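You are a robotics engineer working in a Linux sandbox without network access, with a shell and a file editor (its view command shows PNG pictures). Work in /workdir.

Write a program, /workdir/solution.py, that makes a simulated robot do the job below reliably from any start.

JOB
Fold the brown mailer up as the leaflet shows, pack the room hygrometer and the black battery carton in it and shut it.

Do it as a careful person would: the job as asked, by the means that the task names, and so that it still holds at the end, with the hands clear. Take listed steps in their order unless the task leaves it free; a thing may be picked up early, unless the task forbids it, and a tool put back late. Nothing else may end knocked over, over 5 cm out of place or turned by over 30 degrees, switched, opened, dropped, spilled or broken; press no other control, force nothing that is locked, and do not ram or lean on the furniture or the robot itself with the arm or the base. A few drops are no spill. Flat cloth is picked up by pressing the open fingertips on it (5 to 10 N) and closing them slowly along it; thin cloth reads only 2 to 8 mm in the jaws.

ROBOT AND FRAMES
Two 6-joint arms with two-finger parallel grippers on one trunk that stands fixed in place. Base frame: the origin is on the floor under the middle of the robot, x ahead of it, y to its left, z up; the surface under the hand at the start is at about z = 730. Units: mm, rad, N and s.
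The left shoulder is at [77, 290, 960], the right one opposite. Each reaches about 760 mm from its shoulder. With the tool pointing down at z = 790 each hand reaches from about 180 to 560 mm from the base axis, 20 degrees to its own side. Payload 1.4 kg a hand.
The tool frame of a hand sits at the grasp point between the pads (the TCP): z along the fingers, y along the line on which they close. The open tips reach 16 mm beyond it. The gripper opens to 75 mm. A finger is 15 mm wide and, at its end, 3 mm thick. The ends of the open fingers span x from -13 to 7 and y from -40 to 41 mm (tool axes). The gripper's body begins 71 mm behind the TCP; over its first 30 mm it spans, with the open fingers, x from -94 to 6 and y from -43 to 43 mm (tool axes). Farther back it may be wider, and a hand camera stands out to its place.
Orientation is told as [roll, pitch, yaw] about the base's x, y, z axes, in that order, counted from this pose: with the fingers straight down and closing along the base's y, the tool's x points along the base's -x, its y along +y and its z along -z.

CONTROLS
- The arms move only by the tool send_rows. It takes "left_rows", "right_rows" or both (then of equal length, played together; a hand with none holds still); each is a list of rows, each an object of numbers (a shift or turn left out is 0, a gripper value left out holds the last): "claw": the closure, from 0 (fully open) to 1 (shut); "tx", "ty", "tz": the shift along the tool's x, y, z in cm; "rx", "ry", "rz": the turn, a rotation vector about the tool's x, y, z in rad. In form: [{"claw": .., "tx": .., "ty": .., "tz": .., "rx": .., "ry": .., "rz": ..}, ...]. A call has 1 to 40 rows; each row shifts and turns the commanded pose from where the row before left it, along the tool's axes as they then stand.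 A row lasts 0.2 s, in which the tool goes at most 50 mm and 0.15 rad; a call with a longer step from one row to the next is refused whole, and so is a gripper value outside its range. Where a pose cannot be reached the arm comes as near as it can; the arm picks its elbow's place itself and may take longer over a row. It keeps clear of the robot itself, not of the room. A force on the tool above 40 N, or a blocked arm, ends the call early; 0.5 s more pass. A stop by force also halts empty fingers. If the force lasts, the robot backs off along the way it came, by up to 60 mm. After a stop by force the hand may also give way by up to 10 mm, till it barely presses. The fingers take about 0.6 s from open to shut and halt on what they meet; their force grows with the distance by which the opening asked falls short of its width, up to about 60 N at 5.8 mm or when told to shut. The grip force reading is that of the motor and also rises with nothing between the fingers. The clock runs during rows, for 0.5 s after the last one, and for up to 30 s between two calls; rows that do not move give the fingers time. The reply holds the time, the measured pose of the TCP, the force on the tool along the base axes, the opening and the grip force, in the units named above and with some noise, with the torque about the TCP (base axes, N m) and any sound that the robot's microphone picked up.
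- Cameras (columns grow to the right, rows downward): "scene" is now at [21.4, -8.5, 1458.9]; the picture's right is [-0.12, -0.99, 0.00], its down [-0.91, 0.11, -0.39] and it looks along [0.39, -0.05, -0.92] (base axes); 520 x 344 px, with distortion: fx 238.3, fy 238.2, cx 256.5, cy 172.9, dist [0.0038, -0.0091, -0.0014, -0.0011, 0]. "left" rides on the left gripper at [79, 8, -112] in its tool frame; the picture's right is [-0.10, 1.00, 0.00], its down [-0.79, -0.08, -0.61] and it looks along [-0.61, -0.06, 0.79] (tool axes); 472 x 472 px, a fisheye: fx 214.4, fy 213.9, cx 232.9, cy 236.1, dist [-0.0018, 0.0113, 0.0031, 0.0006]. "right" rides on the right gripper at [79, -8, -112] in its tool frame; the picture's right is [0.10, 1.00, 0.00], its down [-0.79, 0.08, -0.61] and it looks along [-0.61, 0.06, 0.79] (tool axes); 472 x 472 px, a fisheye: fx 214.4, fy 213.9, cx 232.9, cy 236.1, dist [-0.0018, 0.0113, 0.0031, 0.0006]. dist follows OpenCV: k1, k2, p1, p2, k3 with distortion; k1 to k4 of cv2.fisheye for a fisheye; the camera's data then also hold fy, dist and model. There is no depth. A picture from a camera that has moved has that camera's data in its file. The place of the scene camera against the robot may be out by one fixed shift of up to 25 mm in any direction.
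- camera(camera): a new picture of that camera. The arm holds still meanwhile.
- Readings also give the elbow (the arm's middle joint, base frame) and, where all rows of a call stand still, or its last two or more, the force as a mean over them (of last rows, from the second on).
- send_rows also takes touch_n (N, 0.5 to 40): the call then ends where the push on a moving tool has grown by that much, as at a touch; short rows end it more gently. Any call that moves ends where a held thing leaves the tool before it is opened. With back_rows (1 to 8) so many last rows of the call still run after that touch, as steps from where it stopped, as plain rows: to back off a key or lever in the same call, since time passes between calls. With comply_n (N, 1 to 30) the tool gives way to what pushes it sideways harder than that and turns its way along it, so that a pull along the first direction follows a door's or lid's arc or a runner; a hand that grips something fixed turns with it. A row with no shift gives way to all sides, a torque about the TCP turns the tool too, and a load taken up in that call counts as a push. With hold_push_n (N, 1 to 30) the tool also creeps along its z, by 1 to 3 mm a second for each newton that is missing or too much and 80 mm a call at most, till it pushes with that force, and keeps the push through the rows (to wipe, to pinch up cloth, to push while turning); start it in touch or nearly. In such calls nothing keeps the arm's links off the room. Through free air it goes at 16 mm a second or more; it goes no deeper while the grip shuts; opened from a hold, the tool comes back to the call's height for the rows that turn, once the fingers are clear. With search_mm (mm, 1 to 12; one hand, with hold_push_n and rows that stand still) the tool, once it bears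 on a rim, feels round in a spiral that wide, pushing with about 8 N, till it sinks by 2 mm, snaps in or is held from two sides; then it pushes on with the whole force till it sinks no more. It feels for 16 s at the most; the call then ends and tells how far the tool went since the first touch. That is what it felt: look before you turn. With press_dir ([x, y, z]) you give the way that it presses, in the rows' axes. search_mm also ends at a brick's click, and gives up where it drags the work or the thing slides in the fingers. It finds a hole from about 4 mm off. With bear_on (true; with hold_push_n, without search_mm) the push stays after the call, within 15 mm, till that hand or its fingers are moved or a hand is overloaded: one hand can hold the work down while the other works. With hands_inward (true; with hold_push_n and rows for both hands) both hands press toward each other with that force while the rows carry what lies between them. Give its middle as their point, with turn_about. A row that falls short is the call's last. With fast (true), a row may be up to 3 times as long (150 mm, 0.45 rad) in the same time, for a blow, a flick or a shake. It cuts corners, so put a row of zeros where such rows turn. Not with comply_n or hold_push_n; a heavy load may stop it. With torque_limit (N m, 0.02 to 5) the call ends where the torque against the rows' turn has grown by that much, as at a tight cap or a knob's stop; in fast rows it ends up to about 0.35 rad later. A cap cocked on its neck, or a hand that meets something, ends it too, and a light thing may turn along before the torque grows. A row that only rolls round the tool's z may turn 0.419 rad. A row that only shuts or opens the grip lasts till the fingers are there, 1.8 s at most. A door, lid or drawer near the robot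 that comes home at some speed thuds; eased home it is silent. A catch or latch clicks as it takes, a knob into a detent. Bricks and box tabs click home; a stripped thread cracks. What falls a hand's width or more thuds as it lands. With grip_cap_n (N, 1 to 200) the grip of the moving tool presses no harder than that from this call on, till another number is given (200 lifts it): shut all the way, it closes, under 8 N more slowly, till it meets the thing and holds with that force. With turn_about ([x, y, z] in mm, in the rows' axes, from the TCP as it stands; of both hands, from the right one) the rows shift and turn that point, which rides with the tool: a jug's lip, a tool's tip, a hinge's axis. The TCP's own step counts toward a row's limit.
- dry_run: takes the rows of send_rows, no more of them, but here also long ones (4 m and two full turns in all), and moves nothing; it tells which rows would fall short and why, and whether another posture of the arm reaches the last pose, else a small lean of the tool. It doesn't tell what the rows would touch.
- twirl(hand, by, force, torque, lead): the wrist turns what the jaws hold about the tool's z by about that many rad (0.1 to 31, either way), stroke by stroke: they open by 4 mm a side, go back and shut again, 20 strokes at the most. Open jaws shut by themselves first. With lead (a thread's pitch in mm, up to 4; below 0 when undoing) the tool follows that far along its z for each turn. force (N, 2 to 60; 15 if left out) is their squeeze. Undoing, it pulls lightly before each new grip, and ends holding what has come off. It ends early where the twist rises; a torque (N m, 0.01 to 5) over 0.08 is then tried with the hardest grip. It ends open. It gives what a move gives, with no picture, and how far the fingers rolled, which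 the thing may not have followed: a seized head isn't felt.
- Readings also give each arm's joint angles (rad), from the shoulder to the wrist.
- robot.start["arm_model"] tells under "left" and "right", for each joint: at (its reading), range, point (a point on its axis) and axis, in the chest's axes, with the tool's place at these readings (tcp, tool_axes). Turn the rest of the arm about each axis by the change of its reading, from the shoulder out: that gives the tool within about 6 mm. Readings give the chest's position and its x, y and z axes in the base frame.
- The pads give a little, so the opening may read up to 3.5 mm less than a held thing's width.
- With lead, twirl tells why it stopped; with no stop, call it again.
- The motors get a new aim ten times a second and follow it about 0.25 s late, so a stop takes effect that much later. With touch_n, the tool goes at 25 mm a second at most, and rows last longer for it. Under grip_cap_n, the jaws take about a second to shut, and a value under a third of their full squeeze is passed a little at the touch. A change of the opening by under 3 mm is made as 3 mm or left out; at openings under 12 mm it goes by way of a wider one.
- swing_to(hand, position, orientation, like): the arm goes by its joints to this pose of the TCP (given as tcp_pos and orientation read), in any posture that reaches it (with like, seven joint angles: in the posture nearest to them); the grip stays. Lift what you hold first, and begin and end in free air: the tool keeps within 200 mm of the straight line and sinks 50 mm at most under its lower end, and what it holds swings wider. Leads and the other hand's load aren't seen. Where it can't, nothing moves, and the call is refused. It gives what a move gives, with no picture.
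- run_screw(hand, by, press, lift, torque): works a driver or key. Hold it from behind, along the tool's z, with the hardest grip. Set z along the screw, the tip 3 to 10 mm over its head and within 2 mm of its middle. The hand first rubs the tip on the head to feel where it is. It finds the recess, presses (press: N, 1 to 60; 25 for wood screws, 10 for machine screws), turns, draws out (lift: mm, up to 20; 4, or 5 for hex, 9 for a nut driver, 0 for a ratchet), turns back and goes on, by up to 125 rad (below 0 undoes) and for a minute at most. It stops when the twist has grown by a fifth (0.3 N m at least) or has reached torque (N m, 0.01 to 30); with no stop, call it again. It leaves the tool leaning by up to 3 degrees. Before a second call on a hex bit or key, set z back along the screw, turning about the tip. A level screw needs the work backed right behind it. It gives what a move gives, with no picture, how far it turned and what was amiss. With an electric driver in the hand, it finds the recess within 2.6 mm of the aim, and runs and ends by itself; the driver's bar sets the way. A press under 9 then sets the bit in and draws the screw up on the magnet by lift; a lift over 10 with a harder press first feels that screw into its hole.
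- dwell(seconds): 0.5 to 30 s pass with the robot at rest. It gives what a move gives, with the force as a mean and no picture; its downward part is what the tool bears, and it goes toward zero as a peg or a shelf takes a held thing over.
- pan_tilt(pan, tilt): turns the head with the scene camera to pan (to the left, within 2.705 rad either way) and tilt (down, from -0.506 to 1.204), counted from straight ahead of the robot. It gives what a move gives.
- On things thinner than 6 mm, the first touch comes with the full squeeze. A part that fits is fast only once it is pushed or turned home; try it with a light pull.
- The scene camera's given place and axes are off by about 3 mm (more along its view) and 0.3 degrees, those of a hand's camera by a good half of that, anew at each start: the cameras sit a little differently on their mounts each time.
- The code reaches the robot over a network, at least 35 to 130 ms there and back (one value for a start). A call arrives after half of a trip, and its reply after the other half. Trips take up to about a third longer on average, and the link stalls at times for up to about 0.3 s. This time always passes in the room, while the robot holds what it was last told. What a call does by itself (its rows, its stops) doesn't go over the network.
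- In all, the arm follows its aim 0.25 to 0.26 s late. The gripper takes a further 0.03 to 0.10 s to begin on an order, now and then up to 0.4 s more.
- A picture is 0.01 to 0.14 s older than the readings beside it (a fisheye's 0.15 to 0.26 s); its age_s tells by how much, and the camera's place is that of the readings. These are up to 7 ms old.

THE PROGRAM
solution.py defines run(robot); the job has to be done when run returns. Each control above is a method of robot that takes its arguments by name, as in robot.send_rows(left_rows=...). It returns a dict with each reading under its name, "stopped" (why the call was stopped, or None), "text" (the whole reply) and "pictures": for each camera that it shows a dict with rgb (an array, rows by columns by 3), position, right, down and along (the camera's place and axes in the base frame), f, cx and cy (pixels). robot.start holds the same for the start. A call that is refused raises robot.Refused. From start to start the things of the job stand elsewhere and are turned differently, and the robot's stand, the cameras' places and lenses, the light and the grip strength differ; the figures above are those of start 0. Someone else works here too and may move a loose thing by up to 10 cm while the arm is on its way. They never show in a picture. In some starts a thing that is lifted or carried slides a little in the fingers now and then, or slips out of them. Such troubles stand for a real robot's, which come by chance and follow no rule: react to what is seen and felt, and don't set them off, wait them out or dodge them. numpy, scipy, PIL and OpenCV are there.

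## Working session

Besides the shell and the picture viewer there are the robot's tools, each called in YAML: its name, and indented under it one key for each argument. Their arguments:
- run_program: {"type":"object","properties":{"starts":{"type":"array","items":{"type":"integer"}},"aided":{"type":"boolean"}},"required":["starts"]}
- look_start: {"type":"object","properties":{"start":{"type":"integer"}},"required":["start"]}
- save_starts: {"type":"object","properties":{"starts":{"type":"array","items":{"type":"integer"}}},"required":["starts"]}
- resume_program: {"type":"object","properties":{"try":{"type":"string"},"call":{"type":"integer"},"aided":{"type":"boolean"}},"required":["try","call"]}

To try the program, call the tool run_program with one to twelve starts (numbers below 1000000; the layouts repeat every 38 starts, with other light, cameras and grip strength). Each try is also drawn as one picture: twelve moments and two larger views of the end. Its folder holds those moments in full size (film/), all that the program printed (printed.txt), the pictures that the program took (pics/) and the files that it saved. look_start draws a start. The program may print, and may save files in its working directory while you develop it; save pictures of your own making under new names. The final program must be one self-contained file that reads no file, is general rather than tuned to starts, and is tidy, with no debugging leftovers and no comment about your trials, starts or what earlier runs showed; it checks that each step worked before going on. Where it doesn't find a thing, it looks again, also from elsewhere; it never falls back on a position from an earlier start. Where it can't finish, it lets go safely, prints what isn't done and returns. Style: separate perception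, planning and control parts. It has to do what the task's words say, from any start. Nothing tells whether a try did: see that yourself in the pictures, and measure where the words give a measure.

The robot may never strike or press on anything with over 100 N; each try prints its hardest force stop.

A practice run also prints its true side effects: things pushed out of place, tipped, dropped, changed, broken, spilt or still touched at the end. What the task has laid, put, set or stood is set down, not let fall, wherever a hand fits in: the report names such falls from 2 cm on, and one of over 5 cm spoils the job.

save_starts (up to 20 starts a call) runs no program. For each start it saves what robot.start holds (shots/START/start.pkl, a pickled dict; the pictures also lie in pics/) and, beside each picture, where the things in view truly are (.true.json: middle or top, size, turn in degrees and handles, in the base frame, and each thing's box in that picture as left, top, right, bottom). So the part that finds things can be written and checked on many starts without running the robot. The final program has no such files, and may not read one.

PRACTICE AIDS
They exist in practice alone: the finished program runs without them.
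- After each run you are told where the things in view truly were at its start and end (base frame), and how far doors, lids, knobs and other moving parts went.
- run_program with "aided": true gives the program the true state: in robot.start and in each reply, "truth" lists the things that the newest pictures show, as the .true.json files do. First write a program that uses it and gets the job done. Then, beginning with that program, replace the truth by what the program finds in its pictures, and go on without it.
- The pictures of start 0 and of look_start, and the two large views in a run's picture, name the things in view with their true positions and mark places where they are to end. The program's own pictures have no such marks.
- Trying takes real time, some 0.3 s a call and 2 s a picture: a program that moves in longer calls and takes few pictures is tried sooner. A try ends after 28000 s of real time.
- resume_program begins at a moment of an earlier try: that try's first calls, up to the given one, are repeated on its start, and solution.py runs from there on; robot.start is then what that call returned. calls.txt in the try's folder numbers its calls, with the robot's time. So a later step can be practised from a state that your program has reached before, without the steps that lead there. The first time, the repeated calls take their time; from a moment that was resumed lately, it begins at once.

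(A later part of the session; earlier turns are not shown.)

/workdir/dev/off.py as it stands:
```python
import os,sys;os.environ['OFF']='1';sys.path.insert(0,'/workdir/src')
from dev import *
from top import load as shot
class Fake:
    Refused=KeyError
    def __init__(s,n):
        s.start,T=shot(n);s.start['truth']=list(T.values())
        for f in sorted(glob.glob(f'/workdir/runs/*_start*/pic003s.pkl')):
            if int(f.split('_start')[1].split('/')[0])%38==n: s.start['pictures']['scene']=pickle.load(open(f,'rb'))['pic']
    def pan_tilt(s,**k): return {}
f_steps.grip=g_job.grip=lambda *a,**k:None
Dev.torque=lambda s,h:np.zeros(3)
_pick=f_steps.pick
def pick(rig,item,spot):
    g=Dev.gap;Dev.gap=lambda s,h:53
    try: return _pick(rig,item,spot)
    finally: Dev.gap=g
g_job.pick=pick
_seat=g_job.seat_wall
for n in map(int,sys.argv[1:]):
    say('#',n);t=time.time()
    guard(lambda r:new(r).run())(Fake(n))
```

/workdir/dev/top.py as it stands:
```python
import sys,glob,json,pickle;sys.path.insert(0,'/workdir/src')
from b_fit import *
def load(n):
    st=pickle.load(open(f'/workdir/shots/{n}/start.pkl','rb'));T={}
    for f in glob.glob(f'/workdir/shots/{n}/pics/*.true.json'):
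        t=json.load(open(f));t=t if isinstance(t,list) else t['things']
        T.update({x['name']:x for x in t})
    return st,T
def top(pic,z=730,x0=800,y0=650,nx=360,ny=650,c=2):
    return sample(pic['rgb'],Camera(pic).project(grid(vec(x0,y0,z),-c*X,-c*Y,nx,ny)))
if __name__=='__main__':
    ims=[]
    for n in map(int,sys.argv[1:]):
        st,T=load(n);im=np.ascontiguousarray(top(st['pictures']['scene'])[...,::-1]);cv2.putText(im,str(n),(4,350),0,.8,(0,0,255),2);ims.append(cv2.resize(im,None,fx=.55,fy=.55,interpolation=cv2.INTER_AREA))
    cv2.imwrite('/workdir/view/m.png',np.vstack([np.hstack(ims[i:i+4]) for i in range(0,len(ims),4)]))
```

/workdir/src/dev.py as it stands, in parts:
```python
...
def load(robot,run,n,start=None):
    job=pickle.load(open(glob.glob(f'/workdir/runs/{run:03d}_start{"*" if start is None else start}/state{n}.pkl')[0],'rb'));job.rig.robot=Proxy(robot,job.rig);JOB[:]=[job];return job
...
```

run_program:
  starts: [24,5,16,29,9,12,2,27]
  aided: true

```text
start 24: the program ran to its end; ended at 620 s after 330 calls; force stops 0; side effects: sh roof was pushed out of place; picture: runs/078_start24/film.png
truly, at the start (base frame, mm): brown mailer middle [359.0, 28.0, 731.0], turned -87.0 degrees; room hygrometer middle [452.0, 359.0, 740.0], turned 58.0 degrees; brown mailer inside top [363.0, 28.0, 733.0], turned -87.0 degrees; black battery carton middle [382.0, -278.0, 738.0], turned 76.0 degrees; brown mailer left wall top middle [348.0, 202.0, 731.0], turned to 0.0 degrees (shut 90.0, open 0.0); brown mailer left outer wall middle [351.0, 167.0, 731.0], turned to 0.0 degrees (shut 90.0, open 0.0); brown mailer left inner wall middle [346.0, 236.0, 731.0], turned to 0.0 degrees (shut 90.0, open 0.0); brown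 mailer left front ear middle [254.0, 156.0, 731.0], turned to -0.0 degrees (shut 90.0, open 0.0); brown mailer left back ear middle [447.0, 168.0, 731.0], turned to 0.0 degrees (shut 90.0, open 0.0); brown mailer right front ear middle [270.0, -113.0, 731.0], turned to -0.0 degrees (shut 90.0, open 0.0); brown mailer right wall top middle [369.0, -147.0, 731.0], turned to 0.0 degrees (shut 90.0, open 0.0); brown mailer right outer wall middle [367.0, -112.0, 731.0], turned to 0.0 degrees (shut 90.0, open 0.0); brown mailer right inner wall middle [371.0, -181.0, 731.0], turned to 0.0 degrees (shut 90.0, open 0.0); brown mailer right back ear middle [463.0, -101.0, 731.0], turned to 0.0 degrees (shut 90.0, open 0.0); brown mailer front wall middle [261.0, 22.0, 731.0], turned to 0.0 degrees (shut 90.0, open 0.0); brown mailer back wall middle [457.0, 34.0, 731.0], turned to -0.0 degrees (shut 90.0, open 0.0)
truly, at the end (base frame, mm): brown mailer middle [367.0, 9.0, 731.0], turned -86.0 degrees; room hygrometer middle [497.0, 302.0, 740.0], turned 58.0 degrees; brown mailer inside top [371.0, 9.0, 733.0], turned -86.0 degrees; black battery carton middle [360.0, -43.0, 741.0], turned -177.0 degrees; brown mailer tuck flap middle [298.0, 4.0, 868.0], turned to 33.8 degrees (shut 90.0, open 0.0); brown mailer lid middle [379.0, 10.0, 831.0], turned to 54.5 degrees (shut 90.0, open 0.0); brown mailer right lid wing middle [371.0, -89.0, 813.0], turned to 89.0 degrees (shut 90.0, open 0.0); brown mailer front wall middle [301.0, 4.0, 763.0], turned to 90.4 degrees (shut 90.0, open 0.0); brown mailer left lid wing middle [358.0, 105.0, 813.0], turned to 90.8 degrees (shut 90.0, open 0.0); brown mailer right wall top middle [375.0, -96.0, 795.0], turned to 80.6 degrees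 (shut 90.0, open 0.0); brown mailer left wall top middle [360.0, 114.0, 795.0], turned to 82.0 degrees (shut 90.0, open 0.0); brown mailer right front ear middle [339.0, -99.0, 762.0], turned to 89.6 degrees (shut 90.0, open 0.0); brown mailer right inner wall middle [375.0, -92.0, 765.0], turned to 98.7 degrees (shut 90.0, open 0.0); shield roof middle [361.0, 48.0, 741.0], turned 98.0 degrees; brown mailer right outer wall middle [375.0, -99.0, 763.0], turned to 89.6 degrees (shut 90.0, open 0.0); brown mailer back wall middle [433.0, 13.0, 763.0], turned to 91.1 degrees (shut 90.0, open 0.0)
truly, parts that move: brown mailer left wall top turns from 90 (shut) to 0 (open) degrees: 0 at the start, 0 to 98.9 on the way, 82 at the end; brown mailer left outer wall turns from 90 (shut) to 0 (open) degrees: 0 at the start, 0 to 90.4 on the way, 89.6 at the end; brown mailer left inner wall turns from 90 (shut) to 0 (open) degrees: 0 at the start, 0 to 112.1 on the way, 97.3 at the end; brown mailer left front ear turns from 90 (shut) to 0 (open) degrees: -0 at the start, -2.9 to 172 on the way, 89.6 at the end; brown mailer left back ear turns from 90 (shut) to 0 (open) degrees: 0 at the start, 0 to 172 on the way, 89.6 at the end; brown mailer right front ear turns from 90 (shut) to 0 (open) degrees: -0 at the start, -2.8 to 172 on the way, 89.6 at the end; brown mailer right wall top turns from 90 (shut) to 0 (open) degrees: 0 at the start, 0 to 99.3 on the way, 80.6 at the end; brown mailer right outer wall turns from 90 (shut) to 0 (open) degrees: 0 at the start, -0.1 to 90.4 on the way, 89.6 at the end

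start 5: the program ran to its end; ended at 293 s after 147 calls; force stops 1, the hardest at 47 N; side effects: pk box is still touched; pk box right front ear is still touched; pk box right side is still touched; pk box left side is still touched; pk box left inner is still touched; picture: runs/078_start5/film.png
truly, at the start (base frame, mm): brown mailer middle [383.0, 107.0, 731.0], turned -93.0 degrees; room hygrometer middle [391.0, 439.0, 740.0], turned -163.0 degrees; brown mailer inside top [387.0, 107.0, 733.0], turned -93.0 degrees; black battery carton middle [382.0, -193.0, 738.0], turned -78.0 degrees; brown mailer right front ear middle [279.0, -23.0, 731.0], turned to -0.0 degrees (shut 90.0, open 0.0); brown mailer right wall top middle [374.0, -68.0, 731.0], turned to 0.0 degrees (shut 90.0, open 0.0); brown mailer right outer wall middle [375.0, -33.0, 731.0], turned to 0.0 degrees (shut 90.0, open 0.0); brown mailer right inner wall middle [372.0, -102.0, 731.0], turned to 0.0 degrees (shut 90.0, open 0.0); brown mailer front wall middle [285.0, 112.0, 731.0], turned to 0.0 degrees (shut 90.0, open 0.0); brown mailer right back ear middle [472.0, -33.0, 731.0], turned to 0.0 degrees (shut 90.0, open 0.0); brown mailer back wall middle [481.0, 102.0, 731.0], turned to -0.0 degrees (shut 90.0, open 0.0); brown mailer left inner wall middle [394.0, 316.0, 731.0], turned to 0.0 degrees (shut 90.0, open 0.0); brown mailer left front ear middle [294.0, 247.0, 731.0], turned to -0.0 degrees (shut 90.0, open 0.0); brown mailer left wall top middle [392.0, 281.0, 731.0], turned to 0.0 degrees (shut 90.0, open 0.0); shield roof middle [495.0, 598.0, 738.0], turned -90.0 degrees; brown mailer right lid wing middle [572.0, -24.0, 731.0], turned to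 0.0 degrees (shut 90.0, open 0.0)
truly, at the end (base frame, mm): brown mailer middle [339.0, 92.0, 732.0], turned -87.0 degrees; room hygrometer middle [391.0, 439.0, 740.0], turned -163.0 degrees; brown mailer inside top [343.0, 92.0, 733.0], turned -87.0 degrees; black battery carton middle [382.0, -193.0, 738.0], turned -78.0 degrees; brown mailer left wall top middle [334.0, 196.0, 797.0], turned to 53.0 degrees (shut 90.0, open 0.0); brown mailer left inner wall middle [336.0, 162.0, 794.0], turned to 44.7 degrees (shut 90.0, open 0.0); brown mailer right front ear middle [306.0, -16.0, 763.0], turned to 86.7 degrees (shut 90.0, open 0.0); brown mailer right outer wall middle [345.0, -48.0, 732.0], turned to 0.0 degrees (shut 90.0, open 0.0); brown mailer left outer wall middle [334.0, 199.0, 763.0], turned to 91.3 degrees (shut 90.0, open 0.0); brown mailer left front ear middle [291.0, 176.0, 762.0], turned to 127.8 degrees (shut 90.0, open 0.0); brown mailer right wall top middle [347.0, -83.0, 732.0], turned to 0.6 degrees (shut 90.0, open 0.0); brown mailer right back ear middle [424.0, -11.0, 772.0], turned to 87.1 degrees (shut 90.0, open 0.0); brown mailer left back ear middle [416.0, 188.0, 769.0], turned to 114.0 degrees (shut 90.0, open 0.0); brown mailer right inner wall middle [348.0, -117.0, 732.0], turned to 0.4 degrees (shut 90.0, open 0.0); brown mailer front wall middle [272.0, 89.0, 763.0], turned to 88.3 degrees (shut 90.0, open 0.0); brown mailer back wall middle [434.0, 96.0, 746.0], turned to 26.2 degrees (shut 90.0, open 0.0)
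truly, parts that move: brown mailer right front ear turns from 90 (shut) to 0 (open) degrees: -0 at the start, -3 to 172 on the way, 86.7 at the end; brown mailer right wall top turns from 90 (shut) to 0 (open) degrees: 0 at the start, 0 to 0.6 on the way, 0.6 at the end; brown mailer right outer wall turns from 90 (shut) to 0 (open) degrees: 0 at the start, -1.2 to 8.2 on the way, 0 at the end; brown mailer right inner wall turns from 90 (shut) to 0 (open) degrees: 0 at the start, 0 to 0.4 on the way, 0.4 at the end; brown mailer front wall turns from 90 (shut) to 0 (open) degrees: 0 at the start, 0 to 137.6 on the way, 88.3 at the end; brown mailer right back ear turns from 90 (shut) to 0 (open) degrees: 0 at the start, -0.3 to 172 on the way, 87.1 at the end; brown mailer back wall turns from 90 (shut) to 0 (open) degrees: -0 at the start, -0.3 to 88.9 on the way, 26.2 at the end; brown mailer left inner wall turns from 90 (shut) to 0 (open) degrees: 0 at the start, 0 to 60.6 on the way, 44.7 at the end

start 16: the program ran to its end; ended at 86 s after 58 calls; force stops 1, the hardest at 40 N; side effects: pk box front is still touched; picture: runs/078_start16/film.png
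truly, at the start (base frame, mm): brown mailer middle [425.0, 52.0, 731.0], turned 161.0 degrees; room hygrometer middle [396.0, 329.0, 740.0], turned -5.0 degrees; brown mailer inside top [423.0, 49.0, 733.0], turned 161.0 degrees; black battery carton middle [415.0, -328.0, 738.0], turned 134.0 degrees; brown mailer right outer wall middle [292.0, 97.0, 731.0], turned to 0.0 degrees (shut 90.0, open 0.0); brown mailer right wall top middle [259.0, 108.0, 731.0], turned to 0.0 degrees (shut 90.0, open 0.0); brown mailer right front ear middle [328.0, 187.0, 731.0], turned to -0.0 degrees (shut 90.0, open 0.0); brown mailer right inner wall middle [226.0, 119.0, 731.0], turned to 0.0 degrees (shut 90.0, open 0.0); brown mailer right lid wing middle [248.0, -95.0, 731.0], turned to 0.0 degrees (shut 90.0, open 0.0); brown mailer right back ear middle [266.0, 4.0, 731.0], turned to 0.0 degrees (shut 90.0, open 0.0); brown mailer front wall middle [456.0, 145.0, 731.0], turned to 0.0 degrees (shut 90.0, open 0.0); brown mailer lid middle [362.0, -132.0, 731.0], turned to 0.0 degrees (shut 90.0, open 0.0); brown mailer back wall middle [393.0, -41.0, 731.0], turned to -0.0 degrees (shut 90.0, open 0.0); brown mailer tuck flap middle [333.0, -220.0, 731.0], turned to -0.0 degrees (shut 90.0, open 0.0); brown mailer left lid wing middle [476.0, -172.0, 731.0], turned to 0.0 degrees (shut 90.0, open 0.0); brown mailer left outer wall middle [557.0, 7.0, 731.0], turned to 0.0 degrees (shut 90.0, open 0.0)
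truly, at the end (base frame, mm): brown mailer middle [409.0, 15.0, 731.0], turned -114.0 degrees; room hygrometer middle [396.0, 329.0, 740.0], turned -5.0 degrees; brown mailer inside top [413.0, 13.0, 733.0], turned -114.0 degrees; black battery carton middle [415.0, -328.0, 738.0], turned 134.0 degrees; brown mailer right front ear middle [272.0, -72.0, 751.0], turned to 0.0 degrees (shut 90.0, open 0.0); brown mailer front wall middle [326.0, 52.0, 752.0], turned to 40.0 degrees (shut 90.0, open 0.0); brown mailer right outer wall middle [352.0, -113.0, 732.0], turned to 0.1 degrees (shut 90.0, open 0.0); brown mailer right wall top middle [338.0, -145.0, 732.0], turned to 0.1 degrees (shut 90.0, open 0.0); brown mailer right inner wall middle [324.0, -176.0, 732.0], turned to 0.0 degrees (shut 90.0, open 0.0); brown mailer right back ear middle [443.0, -148.0, 732.0], turned to 0.0 degrees (shut 90.0, open 0.0); brown mailer back wall middle [499.0, -25.0, 732.0], turned to 0.0 degrees (shut 90.0, open 0.0); brown mailer left front ear middle [382.0, 174.0, 751.0], turned to 0.0 degrees (shut 90.0, open 0.0); brown mailer left outer wall middle [466.0, 143.0, 732.0], turned to 0.1 degrees (shut 90.0, open 0.0); brown mailer left wall top middle [480.0, 175.0, 732.0], turned to -0.0 degrees (shut 90.0, open 0.0); brown mailer left back ear middle [552.0, 99.0, 732.0], turned to 0.1 degrees (shut 90.0, open 0.0); brown mailer right lid wing middle [539.0, -175.0, 732.0], turned to 0.1 degrees (shut 90.0, open 0.0)
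truly, parts that move: brown mailer right outer wall turns from 90 (shut) to 0 (open) degrees: 0 at the start, 0 to 0.1 on the way, 0.1 at the end; brown mailer right wall top turns from 90 (shut) to 0 (open) degrees: 0 at the start, 0 to 0.1 on the way, 0.1 at the end; brown mailer right front ear turns from 90 (shut) to 0 (open) degrees: -0 at the start, -0 to -0 on the way, 0 at the end; brown mailer right inner wall turns from 90 (shut) to 0 (open) degrees: 0 at the start, 0 to 0 on the way, 0 at the end; brown mailer right lid wing turns from 90 (shut) to 0 (open) degrees: 0 at the start, 0 to 0.1 on the way, 0.1 at the end; brown mailer right back ear turns from 90 (shut) to 0 (open) degrees: 0 at the start, 0 to 0.1 on the way, 0 at the end; brown mailer front wall turns from 90 (shut) to 0 (open) degrees: 0 at the start, 0 to 40.1 on the way, 40 at the end; brown mailer lid turns from 90 (shut) to 0 (open) degrees: 0 at the start, 0 to 0 on the way, 0 at the end

start 29: the program ran to its end; ended at 75 s after 47 calls; force stops 0; side effects: none; picture: runs/078_start29/film.png
truly, at the start (base frame, mm): brown mailer middle [273.0, 132.0, 731.0], turned -64.0 degrees; room hygrometer middle [280.0, 402.0, 740.0], turned -145.0 degrees; brown mailer inside top [276.0, 134.0, 733.0], turned -64.0 degrees; black battery carton middle [270.0, -261.0, 738.0], turned -8.0 degrees; brown mailer right front ear middle [246.0, -32.0, 731.0], turned to -0.0 degrees (shut 90.0, open 0.0); brown mailer right outer wall middle [335.0, 7.0, 731.0], turned to 0.0 degrees (shut 90.0, open 0.0); brown mailer right wall top middle [351.0, -24.0, 731.0], turned to 0.0 degrees (shut 90.0, open 0.0); brown mailer right inner wall middle [366.0, -55.0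, 731.0], turned to 0.0 degrees (shut 90.0, open 0.0); brown mailer front wall middle [185.0, 88.0, 731.0], turned to 0.0 degrees (shut 90.0, open 0.0); brown mailer left back ear middle [299.0, 296.0, 731.0], turned to 0.0 degrees (shut 90.0, open 0.0); brown mailer right back ear middle [419.0, 55.0, 731.0], turned to 0.0 degrees (shut 90.0, open 0.0); brown mailer left wall top middle [195.0, 289.0, 731.0], turned to 0.0 degrees (shut 90.0, open 0.0); brown mailer left outer wall middle [210.0, 257.0, 731.0], turned to 0.0 degrees (shut 90.0, open 0.0); brown mailer left lid wing middle [394.0, 327.0, 731.0], turned to 0.0 degrees (shut 90.0, open 0.0); brown mailer left inner wall middle [179.0, 319.0, 731.0], turned to 0.0 degrees (shut 90.0, open 0.0); brown mailer back wall middle [360.0, 176.0, 731.0], turned to -0.0 degrees (shut 90.0, open 0.0)
truly, at the end (base frame, mm): brown mailer middle [306.0, 113.0, 732.0], turned -118.0 degrees; room hygrometer middle [280.0, 402.0, 740.0], turned -145.0 degrees; brown mailer inside top [309.0, 111.0, 733.0], turned -118.0 degrees; black battery carton middle [270.0, -261.0, 738.0], turned -8.0 degrees; brown mailer left front ear middle [284.0, 278.0, 732.0], turned to 0.0 degrees (shut 90.0, open 0.0); brown mailer front wall middle [219.0, 159.0, 732.0], turned to 0.0 degrees (shut 90.0, open 0.0); brown mailer left outer wall middle [371.0, 237.0, 732.0], turned to -0.0 degrees (shut 90.0, open 0.0); brown mailer left wall top middle [388.0, 268.0, 732.0], turned to 0.1 degrees (shut 90.0, open 0.0); brown mailer left inner wall middle [404.0, 298.0, 732.0], turned to 0.0 degrees (shut 90.0, open 0.0); brown mailer left back ear middle [454.0, 187.0, 732.0], turned to 0.0 degrees (shut 90.0, open 0.0); brown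 mailer back wall middle [392.0, 67.0, 732.0], turned to -0.0 degrees (shut 90.0, open 0.0); brown mailer right front ear middle [157.0, 40.0, 732.0], turned to 0.0 degrees (shut 90.0, open 0.0); brown mailer right outer wall middle [240.0, -10.0, 732.0], turned to 0.0 degrees (shut 90.0, open 0.0); brown mailer right wall top middle [223.0, -41.0, 732.0], turned to 0.2 degrees (shut 90.0, open 0.0); blue plug middle [374.0, -400.0, 736.0], turned 0.0 degrees; brown mailer right back ear middle [327.0, -51.0, 732.0], turned to 0.0 degrees (shut 90.0, open 0.0)
truly, parts that move: brown mailer right front ear turns from 90 (shut) to 0 (open) degrees: -0 at the start, -0 to -0 on the way, 0 at the end; brown mailer right outer wall turns from 90 (shut) to 0 (open) degrees: 0 at the start, 0 to 0 on the way, 0 at the end; brown mailer right wall top turns from 90 (shut) to 0 (open) degrees: 0 at the start, 0 to 0.2 on the way, 0.2 at the end; brown mailer right inner wall turns from 90 (shut) to 0 (open) degrees: 0 at the start, 0 to 0 on the way, 0 at the end; brown mailer front wall turns from 90 (shut) to 0 (open) degrees: 0 at the start, 0 to 0 on the way, 0 at the end; brown mailer left back ear turns from 90 (shut) to 0 (open) degrees: 0 at the start, 0 to 0 on the way, 0 at the end; brown mailer right back ear turns from 90 (shut) to 0 (open) degrees: 0 at the start, 0 to 0 on the way, 0 at the end; brown mailer left wall top turns from 90 (shut) to 0 (open) degrees: 0 at the start, 0 to 0.1 on the way, 0.1 at the end

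start 9: the program ran to its end; ended at 573 s after 275 calls; force stops 1, the hardest at 41 N; side effects: pk box front is still touched; pk box flap is still touched; picture: runs/078_start9/film.png
truly, at the start (base frame, mm): brown mailer middle [417.0, 10.0, 731.0], turned -63.0 degrees; room hygrometer middle [437.0, 317.0, 740.0], turned 103.0 degrees; brown mailer inside top [421.0, 12.0, 733.0], turned -63.0 degrees; black battery carton middle [505.0, -390.0, 738.0], turned 166.0 degrees; spacer middle [534.0, 550.0, 743.0], turned -90.0 degrees; shield roof middle [545.0, 448.0, 738.0], turned -90.0 degrees; spacer middle [578.0, 550.0, 743.0], turned -90.0 degrees; shield base middle [565.0, 660.0, 787.0], turned -90.0 degrees; right peg strip middle [600.0, 550.0, 736.0], turned -90.0 degrees; spacer middle [622.0, 550.0, 743.0], turned -90.0 degrees; thumb nut middle [618.0, 480.0, 737.0], turned -90.0 degrees; thumb nut middle [618.0, 420.0, 737.0], turned -90.0 degrees; blue plug middle [524.0, -500.0, 736.0], turned 0.0 degrees; brown mailer left inner wall middle [321.0, 196.0, 731.0], turned to 0.0 degrees (shut 90.0, open 0.0); bronze filter cap middle [670.0, 598.0, 740.0], turned -90.0 degrees; solar cell middle [678.0, 450.0, 735.0], turned -90.0 degrees
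truly, at the end (base frame, mm): brown mailer middle [421.0, -16.0, 732.0], turned -93.0 degrees; room hygrometer middle [416.0, 33.0, 743.0], turned -1.0 degrees; brown mailer inside top [425.0, -16.0, 733.0], turned -93.0 degrees; black battery carton middle [410.0, -59.0, 742.0], turned -4.0 degrees; brown mailer left inner wall middle [427.0, 86.0, 765.0], turned to 97.7 degrees (shut 90.0, open 0.0); brown mailer left outer wall middle [427.0, 93.0, 763.0], turned to 89.6 degrees (shut 90.0, open 0.0); brown mailer tuck flap middle [462.0, -17.0, 943.0], turned to 47.5 degrees (shut 90.0, open 0.0); brown mailer left wall top middle [427.0, 90.0, 795.0], turned to 81.6 degrees (shut 90.0, open 0.0); brown mailer front wall middle [354.0, -12.0, 763.0], turned to 88.6 degrees (shut 90.0, open 0.0); brown mailer right lid wing middle [457.0, -113.0, 861.0], turned to 91.3 degrees (shut 90.0, open 0.0); brown mailer lid middle [486.0, -18.0, 860.0], turned to 2.4 degrees (shut 90.0, open 0.0); brown mailer left lid wing middle [467.0, 78.0, 860.0], turned to 93.4 degrees (shut 90.0, open 0.0); brown mailer back wall middle [488.0, -19.0, 764.0], turned to 89.8 degrees (shut 90.0, open 0.0); brown mailer right wall top middle [416.0, -120.0, 796.0], turned to 80.5 degrees (shut 90.0, open 0.0); brown mailer right front ear middle [379.0, -119.0, 763.0], turned to 89.6 degrees (shut 90.0, open 0.0); brown mailer right inner wall middle [416.0, -117.0, 765.0], turned to 98.8 degrees (shut 90.0, open 0.0)
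truly, parts that move: brown mailer left inner wall turns from 90 (shut) to 0 (open) degrees: 0 at the start, 0 to 105.1 on the way, 97.7 at the end; brown mailer left wall top turns from 90 (shut) to 0 (open) degrees: 0 at the start, 0 to 97.5 on the way, 81.6 at the end; brown mailer right front ear turns from 90 (shut) to 0 (open) degrees: -0 at the start, -1.3 to 171.9 on the way, 89.6 at the end; brown mailer left outer wall turns from 90 (shut) to 0 (open) degrees: 0 at the start, 0 to 90.4 on the way, 89.6 at the end; brown mailer right outer wall turns from 90 (shut) to 0 (open) degrees: 0 at the start, -0.1 to 90.4 on the way, 89.6 at the end; brown mailer front wall turns from 90 (shut) to 0 (open) degrees: 0 at the start, 0 to 135.3 on the way, 88.6 at the end; brown mailer left back ear turns from 90 (shut) to 0 (open) degrees: 0 at the start, 0 to 172 on the way, 89.6 at the end; brown mailer left front ear turns from 90 (shut) to 0 (open) degrees: -0 at the start, -1.4 to 171.9 on the way, 89.6 at the end

start 12: the program ran to its end; ended at 691 s after 368 calls; force stops 0; side effects: none; picture: runs/078_start12/film.png
truly, at the start (base frame, mm): brown mailer middle [281.0, -85.0, 731.0], turned -64.0 degrees; room hygrometer middle [260.0, 321.0, 740.0], turned 28.0 degrees; brown mailer inside top [284.0, -84.0, 733.0], turned -64.0 degrees; black battery carton middle [302.0, -367.0, 738.0], turned 179.0 degrees; brown mailer right wall top middle [359.0, -242.0, 731.0], turned to 0.0 degrees (shut 90.0, open 0.0); brown mailer left back ear middle [307.0, 79.0, 731.0], turned to 0.0 degrees (shut 90.0, open 0.0); brown mailer right outer wall middle [343.0, -211.0, 731.0], turned to 0.0 degrees (shut 90.0, open 0.0);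 brown mailer right inner wall middle [374.0, -273.0, 731.0], turned to 0.0 degrees (shut 90.0, open 0.0); brown mailer left lid wing middle [403.0, 110.0, 731.0], turned to 0.0 degrees (shut 90.0, open 0.0); brown mailer right front ear middle [254.0, -249.0, 731.0], turned to -0.0 degrees (shut 90.0, open 0.0); brown mailer right back ear middle [427.0, -163.0, 731.0], turned to 0.0 degrees (shut 90.0, open 0.0); brown mailer left outer wall middle [218.0, 40.0, 731.0], turned to 0.0 degrees (shut 90.0, open 0.0); brown mailer back wall middle [369.0, -42.0, 731.0], turned to -0.0 degrees (shut 90.0, open 0.0); brown mailer left wall top middle [203.0, 71.0, 731.0], turned to 0.0 degrees (shut 90.0, open 0.0); brown mailer lid middle [455.0, 1.0, 731.0], turned to 0.0 degrees (shut 90.0, open 0.0); brown mailer left inner wall middle [188.0, 102.0, 731.0], turned to 0.0 degrees (shut 90.0, open 0.0)
truly, at the end (base frame, mm): brown mailer middle [362.0, 1.0, 731.0], turned -90.0 degrees; room hygrometer middle [260.0, 321.0, 740.0], turned 28.0 degrees; brown mailer inside top [366.0, 1.0, 733.0], turned -90.0 degrees; black battery carton middle [302.0, -367.0, 738.0], turned 179.0 degrees; shield roof middle [395.0, 448.0, 738.0], turned -90.0 degrees; brown mailer left wall top middle [362.0, 106.0, 795.0], turned to 83.3 degrees (shut 90.0, open 0.0); brown mailer left inner wall middle [362.0, 102.0, 764.0], turned to 96.0 degrees (shut 90.0, open 0.0); blue plug middle [374.0, -500.0, 736.0], turned 0.0 degrees; thumb nut middle [468.0, 420.0, 737.0], turned -90.0 degrees; brown mailer left lid wing middle [431.0, 121.0, 861.0], turned to 1.2 degrees (shut 90.0, open 0.0); red plug middle [413.0, -528.0, 736.0], turned 0.0 degrees; thumb nut middle [468.0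, 480.0, 737.0], turned -90.0 degrees; brown mailer front wall middle [294.0, 1.0, 763.0], turned to 88.9 degrees (shut 90.0, open 0.0); yellow plug middle [452.0, -500.0, 736.0], turned 0.0 degrees; spacer middle [428.0, 550.0, 743.0], turned -90.0 degrees; right peg strip middle [450.0, 550.0, 736.0], turned -90.0 degrees
truly, parts that move: brown mailer right wall top turns from 90 (shut) to 0 (open) degrees: 0 at the start, 0 to 98.6 on the way, 80.4 at the end; brown mailer left back ear turns from 90 (shut) to 0 (open) degrees: 0 at the start, 0 to 172 on the way, 89.6 at the end; brown mailer right outer wall turns from 90 (shut) to 0 (open) degrees: 0 at the start, 0 to 90.4 on the way, 89.6 at the end; brown mailer right inner wall turns from 90 (shut) to 0 (open) degrees: 0 at the start, 0 to 102.7 on the way, 98.9 at the end; brown mailer left lid wing turns from 90 (shut) to 0 (open) degrees: 0 at the start, 0 to 1.4 on the way, 1.2 at the end; brown mailer right front ear turns from 90 (shut) to 0 (open) degrees: -0 at the start, -6.7 to 172 on the way, 89.6 at the end; brown mailer right back ear turns from 90 (shut) to 0 (open) degrees: 0 at the start, 0 to 172 on the way, 89.6 at the end; brown mailer left outer wall turns from 90 (shut) to 0 (open) degrees: 0 at the start, 0 to 90.4 on the way, 89.6 at the end

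start 2: the program ran to its end; ended at 284 s after 145 calls; force stops 1, the hardest at 70 N; side effects: pk box is still touched; pk box left front ear is still touched; pk box left back ear is still touched; pk box right inner is still touched; picture: runs/078_start2/film.png
truly, at the start (base frame, mm): brown mailer middle [386.0, -88.0, 731.0], turned -110.0 degrees; room hygrometer middle [356.0, 325.0, 740.0], turned 175.0 degrees; brown mailer inside top [390.0, -89.0, 733.0], turned -110.0 degrees; black battery carton middle [393.0, -377.0, 738.0], turned -125.0 degrees; brown mailer right outer wall middle [337.0, -219.0, 731.0], turned to 0.0 degrees (shut 90.0, open 0.0); brown mailer right wall top middle [325.0, -252.0, 731.0], turned to 0.0 degrees (shut 90.0, open 0.0); brown mailer right inner wall middle [314.0, -284.0, 731.0], turned to 0.0 degrees (shut 90.0, open 0.0); brown mailer left front ear middle [342.0, 72.0, 731.0], turned to -0.0 degrees (shut 90.0, open 0.0); brown mailer right front ear middle [249.0, -181.0, 731.0], turned to -0.0 degrees (shut 90.0, open 0.0); brown mailer right back ear middle [430.0, -248.0, 731.0], turned to 0.0 degrees (shut 90.0, open 0.0); brown mailer front wall middle [294.0, -54.0, 731.0], turned to 0.0 degrees (shut 90.0, open 0.0); brown mailer left outer wall middle [434.0, 43.0, 731.0], turned to 0.0 degrees (shut 90.0, open 0.0); brown mailer back wall middle [478.0, -122.0, 731.0], turned to -0.0 degrees (shut 90.0, open 0.0); brown mailer left wall top middle [447.0, 76.0, 731.0], turned to 0.0 degrees (shut 90.0, open 0.0); brown mailer left inner wall middle [458.0, 108.0, 731.0], turned to 0.0 degrees (shut 90.0, open 0.0); brown mailer right lid wing middle [528.0, -269.0, 731.0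], turned to 0.0 degrees (shut 90.0, open 0.0)
truly, at the end (base frame, mm): brown mailer middle [361.0, -61.0, 731.0], turned -90.0 degrees; room hygrometer middle [356.0, 325.0, 740.0], turned 175.0 degrees; brown mailer inside top [365.0, -61.0, 733.0], turned -90.0 degrees; black battery carton middle [393.0, -377.0, 738.0], turned -125.0 degrees; brown mailer right outer wall middle [361.0, -169.0, 763.0], turned to 90.4 degrees (shut 90.0, open 0.0); brown mailer right inner wall middle [361.0, -163.0, 767.0], turned to 119.6 degrees (shut 90.0, open 0.0); brown mailer left front ear middle [323.0, 43.0, 763.0], turned to 91.1 degrees (shut 90.0, open 0.0); brown mailer right front ear middle [323.0, -166.0, 763.0], turned to 90.0 degrees (shut 90.0, open 0.0); brown mailer left outer wall middle [361.0, 79.0, 732.0], turned to 0.7 degrees (shut 90.0, open 0.0); brown mailer right wall top middle [361.0, -166.0, 796.0], turned to 59.8 degrees (shut 90.0, open 0.0); brown mailer right back ear middle [402.0, -166.0, 765.0], turned to 90.0 degrees (shut 90.0, open 0.0); brown mailer left back ear middle [401.0, 43.0, 765.0], turned to 91.3 degrees (shut 90.0, open 0.0); brown mailer left wall top middle [361.0, 113.0, 732.0], turned to 0.1 degrees (shut 90.0, open 0.0); brown mailer left inner wall middle [361.0, 148.0, 733.0], turned to 0.0 degrees (shut 90.0, open 0.0); brown mailer front wall middle [293.0, -62.0, 763.0], turned to 87.8 degrees (shut 90.0, open 0.0); brown mailer back wall middle [431.0, -61.0, 763.0], turned to 82.8 degrees (shut 90.0, open 0.0)
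truly, parts that move: brown mailer right outer wall turns from 90 (shut) to 0 (open) degrees: 0 at the start, 0 to 90.4 on the way, 90.4 at the end; brown mailer right wall top turns from 90 (shut) to 0 (open) degrees: 0 at the start, 0 to 71.7 on the way, 59.8 at the end; brown mailer right inner wall turns from 90 (shut) to 0 (open) degrees: 0 at the start, 0 to 119.6 on the way, 119.6 at the end; brown mailer left front ear turns from 90 (shut) to 0 (open) degrees: -0 at the start, -2.6 to 172 on the way, 91.1 at the end; brown mailer right front ear turns from 90 (shut) to 0 (open) degrees: -0 at the start, -2.6 to 172 on the way, 90 at the end; brown mailer right back ear turns from 90 (shut) to 0 (open) degrees: 0 at the start, 0 to 163.9 on the way, 90 at the end; brown mailer front wall turns from 90 (shut) to 0 (open) degrees: 0 at the start, 0 to 137 on the way, 87.8 at the end; brown mailer left outer wall turns from 90 (shut) to 0 (open) degrees: 0 at the start, 0 to 8.3 on the way, 0.7 at the end

start 27: the program ran to its end; ended at 566 s after 338 calls; force stops 0; side effects: none; picture: runs/078_start27/film.png
truly, at the start (base frame, mm): brown mailer middle [376.0, 4.0, 731.0], turned -113.0 degrees; room hygrometer middle [303.0, 449.0, 740.0], turned -52.0 degrees; brown mailer inside top [380.0, 3.0, 733.0], turned -113.0 degrees; black battery carton middle [409.0, -296.0, 738.0], turned 21.0 degrees; brown mailer right outer wall middle [321.0, -124.0, 731.0], turned to 0.0 degrees (shut 90.0, open 0.0); brown mailer right wall top middle [307.0, -156.0, 731.0], turned to 0.0 degrees (shut 90.0, open 0.0); brown mailer right front ear middle [234.0, -81.0, 731.0], turned to -0.0 degrees (shut 90.0, open 0.0); brown mailer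 right inner wall middle [293.0, -188.0, 731.0], turned to 0.0 degrees (shut 90.0, open 0.0); brown mailer right back ear middle [412.0, -158.0, 731.0], turned to 0.0 degrees (shut 90.0, open 0.0); brown mailer front wall middle [286.0, 43.0, 731.0], turned to 0.0 degrees (shut 90.0, open 0.0); brown mailer back wall middle [466.0, -34.0, 731.0], turned to -0.0 degrees (shut 90.0, open 0.0); brown mailer left front ear middle [340.0, 166.0, 731.0], turned to -0.0 degrees (shut 90.0, open 0.0); brown mailer right lid wing middle [509.0, -184.0, 731.0], turned to 0.0 degrees (shut 90.0, open 0.0); brown mailer left outer wall middle [431.0, 133.0, 731.0], turned to 0.0 degrees (shut 90.0, open 0.0); brown mailer lid middle [555.0, -72.0, 731.0], turned to 0.0 degrees (shut 90.0, open 0.0); brown mailer left wall top middle [445.0, 165.0, 731.0], turned to 0.0 degrees (shut 90.0, open 0.0)
truly, at the end (base frame, mm): brown mailer middle [373.0, 33.0, 731.0], turned -89.0 degrees; room hygrometer middle [362.0, 75.0, 743.0], turned -177.0 degrees; brown mailer inside top [377.0, 33.0, 733.0], turned -89.0 degrees; black battery carton middle [432.0, -240.0, 738.0], turned 21.0 degrees; blue plug middle [424.0, -400.0, 736.0], turned 0.0 degrees; yellow plug middle [502.0, -400.0, 736.0], turned 0.0 degrees; brown mailer right lid wing middle [441.0, -87.0, 861.0], turned to 0.7 degrees (shut 90.0, open 0.0); brown mailer right outer wall middle [374.0, -76.0, 763.0], turned to 89.6 degrees (shut 90.0, open 0.0); brown mailer right wall top middle [374.0, -72.0, 795.0], turned to 80.4 degrees (shut 90.0, open 0.0); brown mailer right inner wall middle [374.0, -68.0, 765.0], turned to 98.8 degrees (shut 90.0, open 0.0); red plug middle [463.0, -428.0, 736.0], turned 0.0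 degrees; brown mailer right front ear middle [337.0, -73.0, 762.0], turned to 89.6 degrees (shut 90.0, open 0.0); green plug middle [541.0, -430.0, 735.0], turned 0.0 degrees; brown mailer back wall middle [439.0, 34.0, 763.0], turned to 89.9 degrees (shut 90.0, open 0.0); brown mailer lid middle [440.0, 34.0, 859.0], turned to -0.6 degrees (shut 90.0, open 0.0); brown mailer front wall middle [306.0, 32.0, 763.0], turned to 89.0 degrees (shut 90.0, open 0.0)
truly, parts that move: brown mailer right outer wall turns from 90 (shut) to 0 (open) degrees: 0 at the start, -0.1 to 90.4 on the way, 89.6 at the end; brown mailer right wall top turns from 90 (shut) to 0 (open) degrees: 0 at the start, 0 to 99.3 on the way, 80.4 at the end; brown mailer right front ear turns from 90 (shut) to 0 (open) degrees: -0 at the start, -2.7 to 172 on the way, 89.6 at the end; brown mailer right inner wall turns from 90 (shut) to 0 (open) degrees: 0 at the start, 0 to 110.1 on the way, 98.8 at the end; brown mailer right back ear turns from 90 (shut) to 0 (open) degrees: 0 at the start, -1.3 to 172 on the way, 89.6 at the end; brown mailer front wall turns from 90 (shut) to 0 (open) degrees: 0 at the start, 0 to 137 on the way, 89 at the end; brown mailer back wall turns from 90 (shut) to 0 (open) degrees: -0 at the start, -0.1 to 91.2 on the way, 89.9 at the end; brown mailer left front ear turns from 90 (shut) to 0 (open) degrees: -0 at the start, -2.7 to 172 on the way, 89.6 at the end
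```

```bash
cd /workdir && for d in $(ls -d runs/* | tail -8); do echo "## $d"; tail -4 $d/log.txt | cut -c1-200; done
```

```text
## runs/078_start12
366 pick:329 l -323,-95,77 e0,-2,-3 F0,-1,0 g75 box-2,5,1,y-1   
367 SPOT l ometer s0.83 254,322,28 off -6,1,y0
368 pick:328 l -307,-134,62 e18,-35,22 r-10,4,87 F0,0,1 g75 box-2,5,1,y-1  [spacer -551,34,13,y-1]  ['left hand out of reach, approached as far as the arm can: row 15 (row ']
EXC Trouble('a pose was out of reach') ['run:5', 'run:165', 'pack_hygrometer:121', 'pack:113', 'pick:328', 'move:163', 'play:145']
## runs/078_start16
56 pinch_front:101 r 74,-68,-2 e4,-14,-5 r-2,-2,1 F0,-4,24 g64/10 box2,5,2,y0 F=4  
57 pinch_front:102 r 74,-67,-2 e4,-13,-5 F1,-4,25 g63/16 box2,5,2,y0 F=11  
58 pinch_front:103 r 74,-68,2 e4,-13,-1 F-1,2,3 g59/6 box1,6,1,y0 F=40  ['stopped in row 5 (right hand): the force on the tool passed its limit ']
EXC Trouble('stopped in row 5 (right hand): the force on the tool passed its limit at 40 N (the readings are from after the stop); the commanded pose is now the measured one') ['run:5', 'run:165', 'ra
## runs/078_start2
143 seat_wall:284 r 103,-12,14 e0,-3,-3 F0,0,22 g8/40 box-8,-14,1,y-1   
144 seat_wall:284 r 105,-13,13 e2,-4,-4 F-1,-1,26 g8/40 box-8,-14,1,y-1   
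145 seat_wall:278 r 104,-20,3 e0,-12,-15 F0,-1,5 g12 box-8,-15,1,y-1 ri=120 rt=60  ['stopped in row 2 (right hand): the force on the tool passed its limit ']
EXC Trouble('stopped in row 2 (right hand): the force on the tool passed its limit at 70 N (the readings are from after the stop); the commanded pose is now the measured one') ['run:5', 'run:165', 'fi
## runs/078_start24
328 close_lid:434 r 9,-41,62 e9,-15,-6 r-3,-2,0 F2,-1,20 g64 box0,-21,1,y0   
329 close_lid:435 r 0,-22,152 e0,1,2 F0,0,-3 g73 box-2,-15,1,y-1 L=54 [d roof -42,-17,11,y-177]  
330 LOOK r q0.36 c4 n34 s-14,-8,-7,-10 tip -3,-30,153 box-4,-24,1,y-7  L~59(54) T~94(34) rbe~95(90)
EXC Trouble('the lid does not stay shut') ['run:5', 'run:165', 'shut:145']
## runs/078_start27
336 pick:328 r 277,45,39 e0,-3,-1 F1,-3,0 g75 box-2,1,1,y-0   
337 pick:329 r 278,49,39 e0,1,-1 F0,-4,1 g75 box-2,1,1,y-0   
338 SPOT r carton s0.84 430,-246,20 off -2,-6,y-1
EXC Trouble('the right hand cannot reach [278.  48.  39.]') ['run:5', 'run:165', 'pack_carton:124', 'pack:113', 'pick:337', 'move:163', 'play:121', 'plan:113', 'reach:99']
## runs/078_start29
46 raise_front:54 r 541,250,243 e1,-1,2 F0,-1,-2 g75 box0,3,2,y0   
== mark 46   pinch_front 303,114,-118 t73
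47 pinch_front:91 l -70,-132,34 e-1,11,4 r0,0,8 F-1,2,0 g75 box0,3,2,y0   ['left hand out of reach, approached as far as the arm can: row 9 (row 9']
EXC Trouble('a pose was out of reach') ['run:5', 'run:165', 'raise_front:55', 'pinch_front:91', 'approach:228', 'move:163', 'play:145']
## runs/078_start5
145 roll_wall:267 l -53,-16,63 e3,-8,14 r-1,-4,0 F-9,-4,14 g61 r 109,2,5 e8,-5,-11 F6,-2,7 g2/59 box2,-4,1,y5   
146 roll_wall:267 l -60,-14,57 e10,-6,29 r-2,-6,-1 F-13,-11,30 g47/33 box2,-4,1,y5 B=26 lfe=157 li=61 lo=92 lt=41  
147 roll_wall:267 l -71,-12,58 e21,-4,40 r-3,-16,-1 F-2,-1,5 g56 box1,-3,2,y5 lbe=114 lfe=137 li=46 lt=52  ['stopped in row 4 (left hand): the force on the tool passed its limit a']
EXC Trouble('stopped in row 4 (left hand): the force on the tool passed its limit at 47 N (the readings are from after the stop); the commanded pose is now the measured one') ['run:5', 'run:165', 'fir
## runs/078_start9
273 crease_tuck:397 r 62,68,220 e2,0,-4 F1,0,3 g2/58 box-2,2,1,y-0   
274 crease_tuck:401 r 64,46,204 e4,4,3 F5,0,4 g2/58 box-2,3,2,y1 T=79  
275 crease_tuck:402 r 62,52,214 e2,5,-2 r7,0,0 F-2,1,0 g2/58 box-2,10,2,y1 L=2 T=47 [ometer -50,2,13,y93] [carton 42,2,12,y90]  ['the left forearm leant on something, up to 25 N', 'stopped in row 11 (
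EXC Trouble('stopped in row 11 (left hand): the force on the tool passed its limit at 41 N (the readings are from after the stop); the commanded pose is now the measured one') ['run:5', 'run:165', 'fo
```

```bash
cd /workdir && awk '$1>=36 || /mark 4|mark 5|place/' runs/078_start16/log.txt | grep -v EXC | tail -26 | cut -c1-130; echo; tail -22 runs/078_start29/log.txt | grep -v EXC| cut -c1-150; grep -a -A12 "out of reach" runs/078_start29/calls.txt | head -3 | cut -c1-400
```

```text
37 LOOK l q0.14 BAD c0 n131 tip -63,-73,62 box-6,14,2,y-20 
38 LOOK s q0.64 c3 n84 at 401,24,-129 box1,4,2,y0 
38 LOOK l q0.65 c1 n118 tip -21,-101,60 box1,4,2,y0 
39 LOOK r q0.64 c0 n141 tip 99,80,63 box1,4,2,y0 
   better_plac:20 place 400,20,-100 cost 0+0 here 401,24,-129 0+8 edge 212
40 drag:48 l -85,-69,54 e-3,1,1 F1,-4,1 g75 r 123,24,52 e2,0,-1 F-2,1,0 g75 box1,4,2,y0   
41 LOOK l q0.59 c1 n129 tip -86,-67,54 box0,4,2,y0 
42 LOOK r q0.64 c0 n139 tip 123,24,51 box0,4,2,y0 
43 drag:55 l -83,-76,4 e0,-6,1 F0,0,11 g0/39 r 127,22,1 e7,-1,-2 F0,0,9 g0/44 box0,4,1,y0   
44 drag:58 l -38,-94,4 e-4,5,1 F-4,4,5 g0/40 r 109,75,1 e12,-6,-2 r-2,-3,0 F4,-3,7 g0/44 box1,11,1,y15   
45 drag:61 l -41,-96,63 e-2,-1,3 F-1,0,-1 g75 r 108,73,62 e-1,-2,2 F-1,0,-1 g75 box2,10,2,y15   
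46 LOOK l q0.16 BAD c5 n130 tip -86,-63,63 box3,8,2,y-14 
46 LOOK l q0.65 c5 n117 tip -68,-88,62 box1,3,2,y-0 
47 LOOK r q0.62 c1 n140 tip 119,36,62 box1,3,2,y-0 
48 raise_front:54 l -368,-311,242 e0,-1,1 F0,1,-1 g75 box1,3,2,y-0   
== mark 48   pinch_front 404,18,-114 t67
49 pinch_front:91 r 72,-145,29 e1,-1,-1 F-1,0,2 g75 box1,3,2,y-0   
50 LOOK r q0.57 c2 n108 tip 74,-146,29 box1,3,2,y0 
51 pinch_front:92 r 74,-138,9 e4,0,-3 F2,0,1 g68 box1,3,2,y0   
52 pinch_front:93 r 77,-135,-4 e7,-15,-4 r-3,-2,0 F0,-2,27 g68 box1,6,2,y0   
53 pinch_front:97 r 76,-134,-3 e6,-13,-3 F-2,-4,21 g68 box2,5,2,y0   
54 pinch_front:97 r 75,-133,-3 e5,-13,-3 F0,-6,22 g68 box2,5,2,y0   
55 pinch_front:98 r 75,-132,-3 e5,-11,-3 F1,-6,22 g64/11 box2,5,2,y0   
56 pinch_front:101 r 74,-68,-2 e4,-14,-5 r-2,-2,1 F0,-4,24 g64/10 box2,5,2,y0 F=4  
57 pinch_front:102 r 74,-67,-2 e4,-13,-5 F1,-4,25 g63/16 box2,5,2,y0 F=11  
58 pinch_front:103 r 74,-68,2 e4,-13,-1 F-1,2,3 g59/6 box1,6,1,y0 F=40  ['stopped in row 5 (right hand): the force on the tool pas

   better_plac:20 place 310,120,-125 cost 0+10 here 300,106,-112 0+83 edge 145
30 drag:48 l -113,-18,54 e0,-2,2 F0,0,-1 g75 r 86,92,52 e3,1,-1 F4,-2,0 g75 box0,3,2,y-0   
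31 LOOK l q0.55 c0 n122 tip -113,-18,54 box0,3,2,y-0 
32 LOOK r q0.53 c0 n131 tip 86,93,52 box0,3,2,y-0 
33 drag:55 l -112,-24,4 e2,-8,1 F0,-2,13 g0/41 r 89,89,3 e5,-1,0 F0,-1,10 g0/38 box0,3,1,y-0   
34 drag:58 l -124,-10,3 e7,-24,1 r-5,-2,1 F3,-7,11 g0/41 r 87,75,4 e2,1,1 F-2,4,7 g0/38 box-6,2,1,y-4   
35 drag:61 l -120,-7,62 e4,3,2 F1,0,-1 g75 r 89,80,60 e2,5,0 F1,-1,0 g75 box-6,2,2,y-4   
36 LOOK l q0.54 c5 n130 tip -113,-17,62 box0,2,2,y1 
37 LOOK r q0.55 c0 n136 tip 89,85,59 box0,1,2,y0 
   better_plac:20 place 310,120,-125 cost 0+11 here 303,112,-116 0+54 edge 142
38 drag:48 l -109,-25,49 e5,-4,-4 F0,1,0 g75 r 81,93,52 e2,0,-2 F3,-2,1 g75 box0,1,2,y0   
39 LOOK l q0.53 c0 n117 tip -109,-25,49 box0,1,2,y0 
40 LOOK r q0.54 c0 n135 tip 81,93,52 box0,1,2,y0 
41 drag:55 l -109,-28,3 e6,-6,0 F-1,0,11 g0/39 r 85,90,2 e6,-3,-1 F-1,0,10 g0/38 box0,1,1,y0   
42 drag:58 l -116,-22,3 e11,-20,0 r-4,-2,1 F4,-6,12 g0/39 r 83,83,3 e2,0,1 F-2,5,8 g0/37 box-3,2,1,y-2   
43 drag:61 l -113,-18,62 e3,3,2 F-1,0,-1 g75 r 84,86,62 e1,3,2 F0,0,-1 g75 box-3,2,2,y-2   
44 LOOK l q0.55 c4 n129 tip -109,-21,61 box0,3,2,y0 
45 LOOK r q0.54 c0 n136 tip 85,90,61 box0,3,2,y0 
46 raise_front:54 r 541,250,243 e1,-1,2 F0,-1,-2 g75 box0,3,2,y0   
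== mark 46   pinch_front 303,114,-118 t73
47 pinch_front:91 l -70,-132,34 e-1,11,4 r0,0,8 F-1,2,0 g75 box0,3,2,y0   ['left hand out of reach, approached as far as the arm can: row 9 (row 9']
```

```bash
cd /workdir && V=1 PC=-9 CL=4 python3 dev/off.py 29 2>&1 | grep -v '^==' | cut -c1-110 | head -30; python3 - <<'E'
import pickle,cv2,glob
ims=[pickle.load(open(sorted(glob.glob(f'/workdir/runs/078_start{n}/pic00*s.pkl'))[0],'rb'))['pic']['rgb'][:230,60:460,::-1] for n in (29,12)]
import numpy as np
cv2.imwrite('/workdir/view/m.png',cv2.resize(np.hstack(ims),None,fx=1.6,fy=1.6,interpolation=cv2.INTER_CUBIC))
E
```

```text
# 29
   raise_front:46 place 310,120,-125 cost 0+11 here 273,132,-64 24+200 edge 113
   raise_front:46 place 330,-60,-75 cost 7+9 here 273,132,-64 0+408 edge 113
   better_plac:20 place 310,120,-125 cost 0+11 here 273,132,-64 24+200 edge 113
drag:58 clear -17,32,46 4,35,3 160,-126,3
drag:61 clear 0,54,64 4,35,60 160,-126,60
   better_plac:20 place 310,120,-125 cost 0+11 here 237,64,-104 0+200 edge 96
   better_plac:20 place 310,120,-125 cost 0+11 here 310,120,-125 0+11 edge 137
   better_plac:20 place 310,120,-125 cost 0+11 here 310,120,-125 0+11 edge 137
EXC Trouble('the left hand cannot reach [-72. -80.  95.]') ['<lambda>:22', 'run:165', 'first_ears:73', 'fold_eTraceback (most recent call last):
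  File "<stdin>", line 2, in <module>
ModuleNotFoundError: No module named 'b_fit'
```

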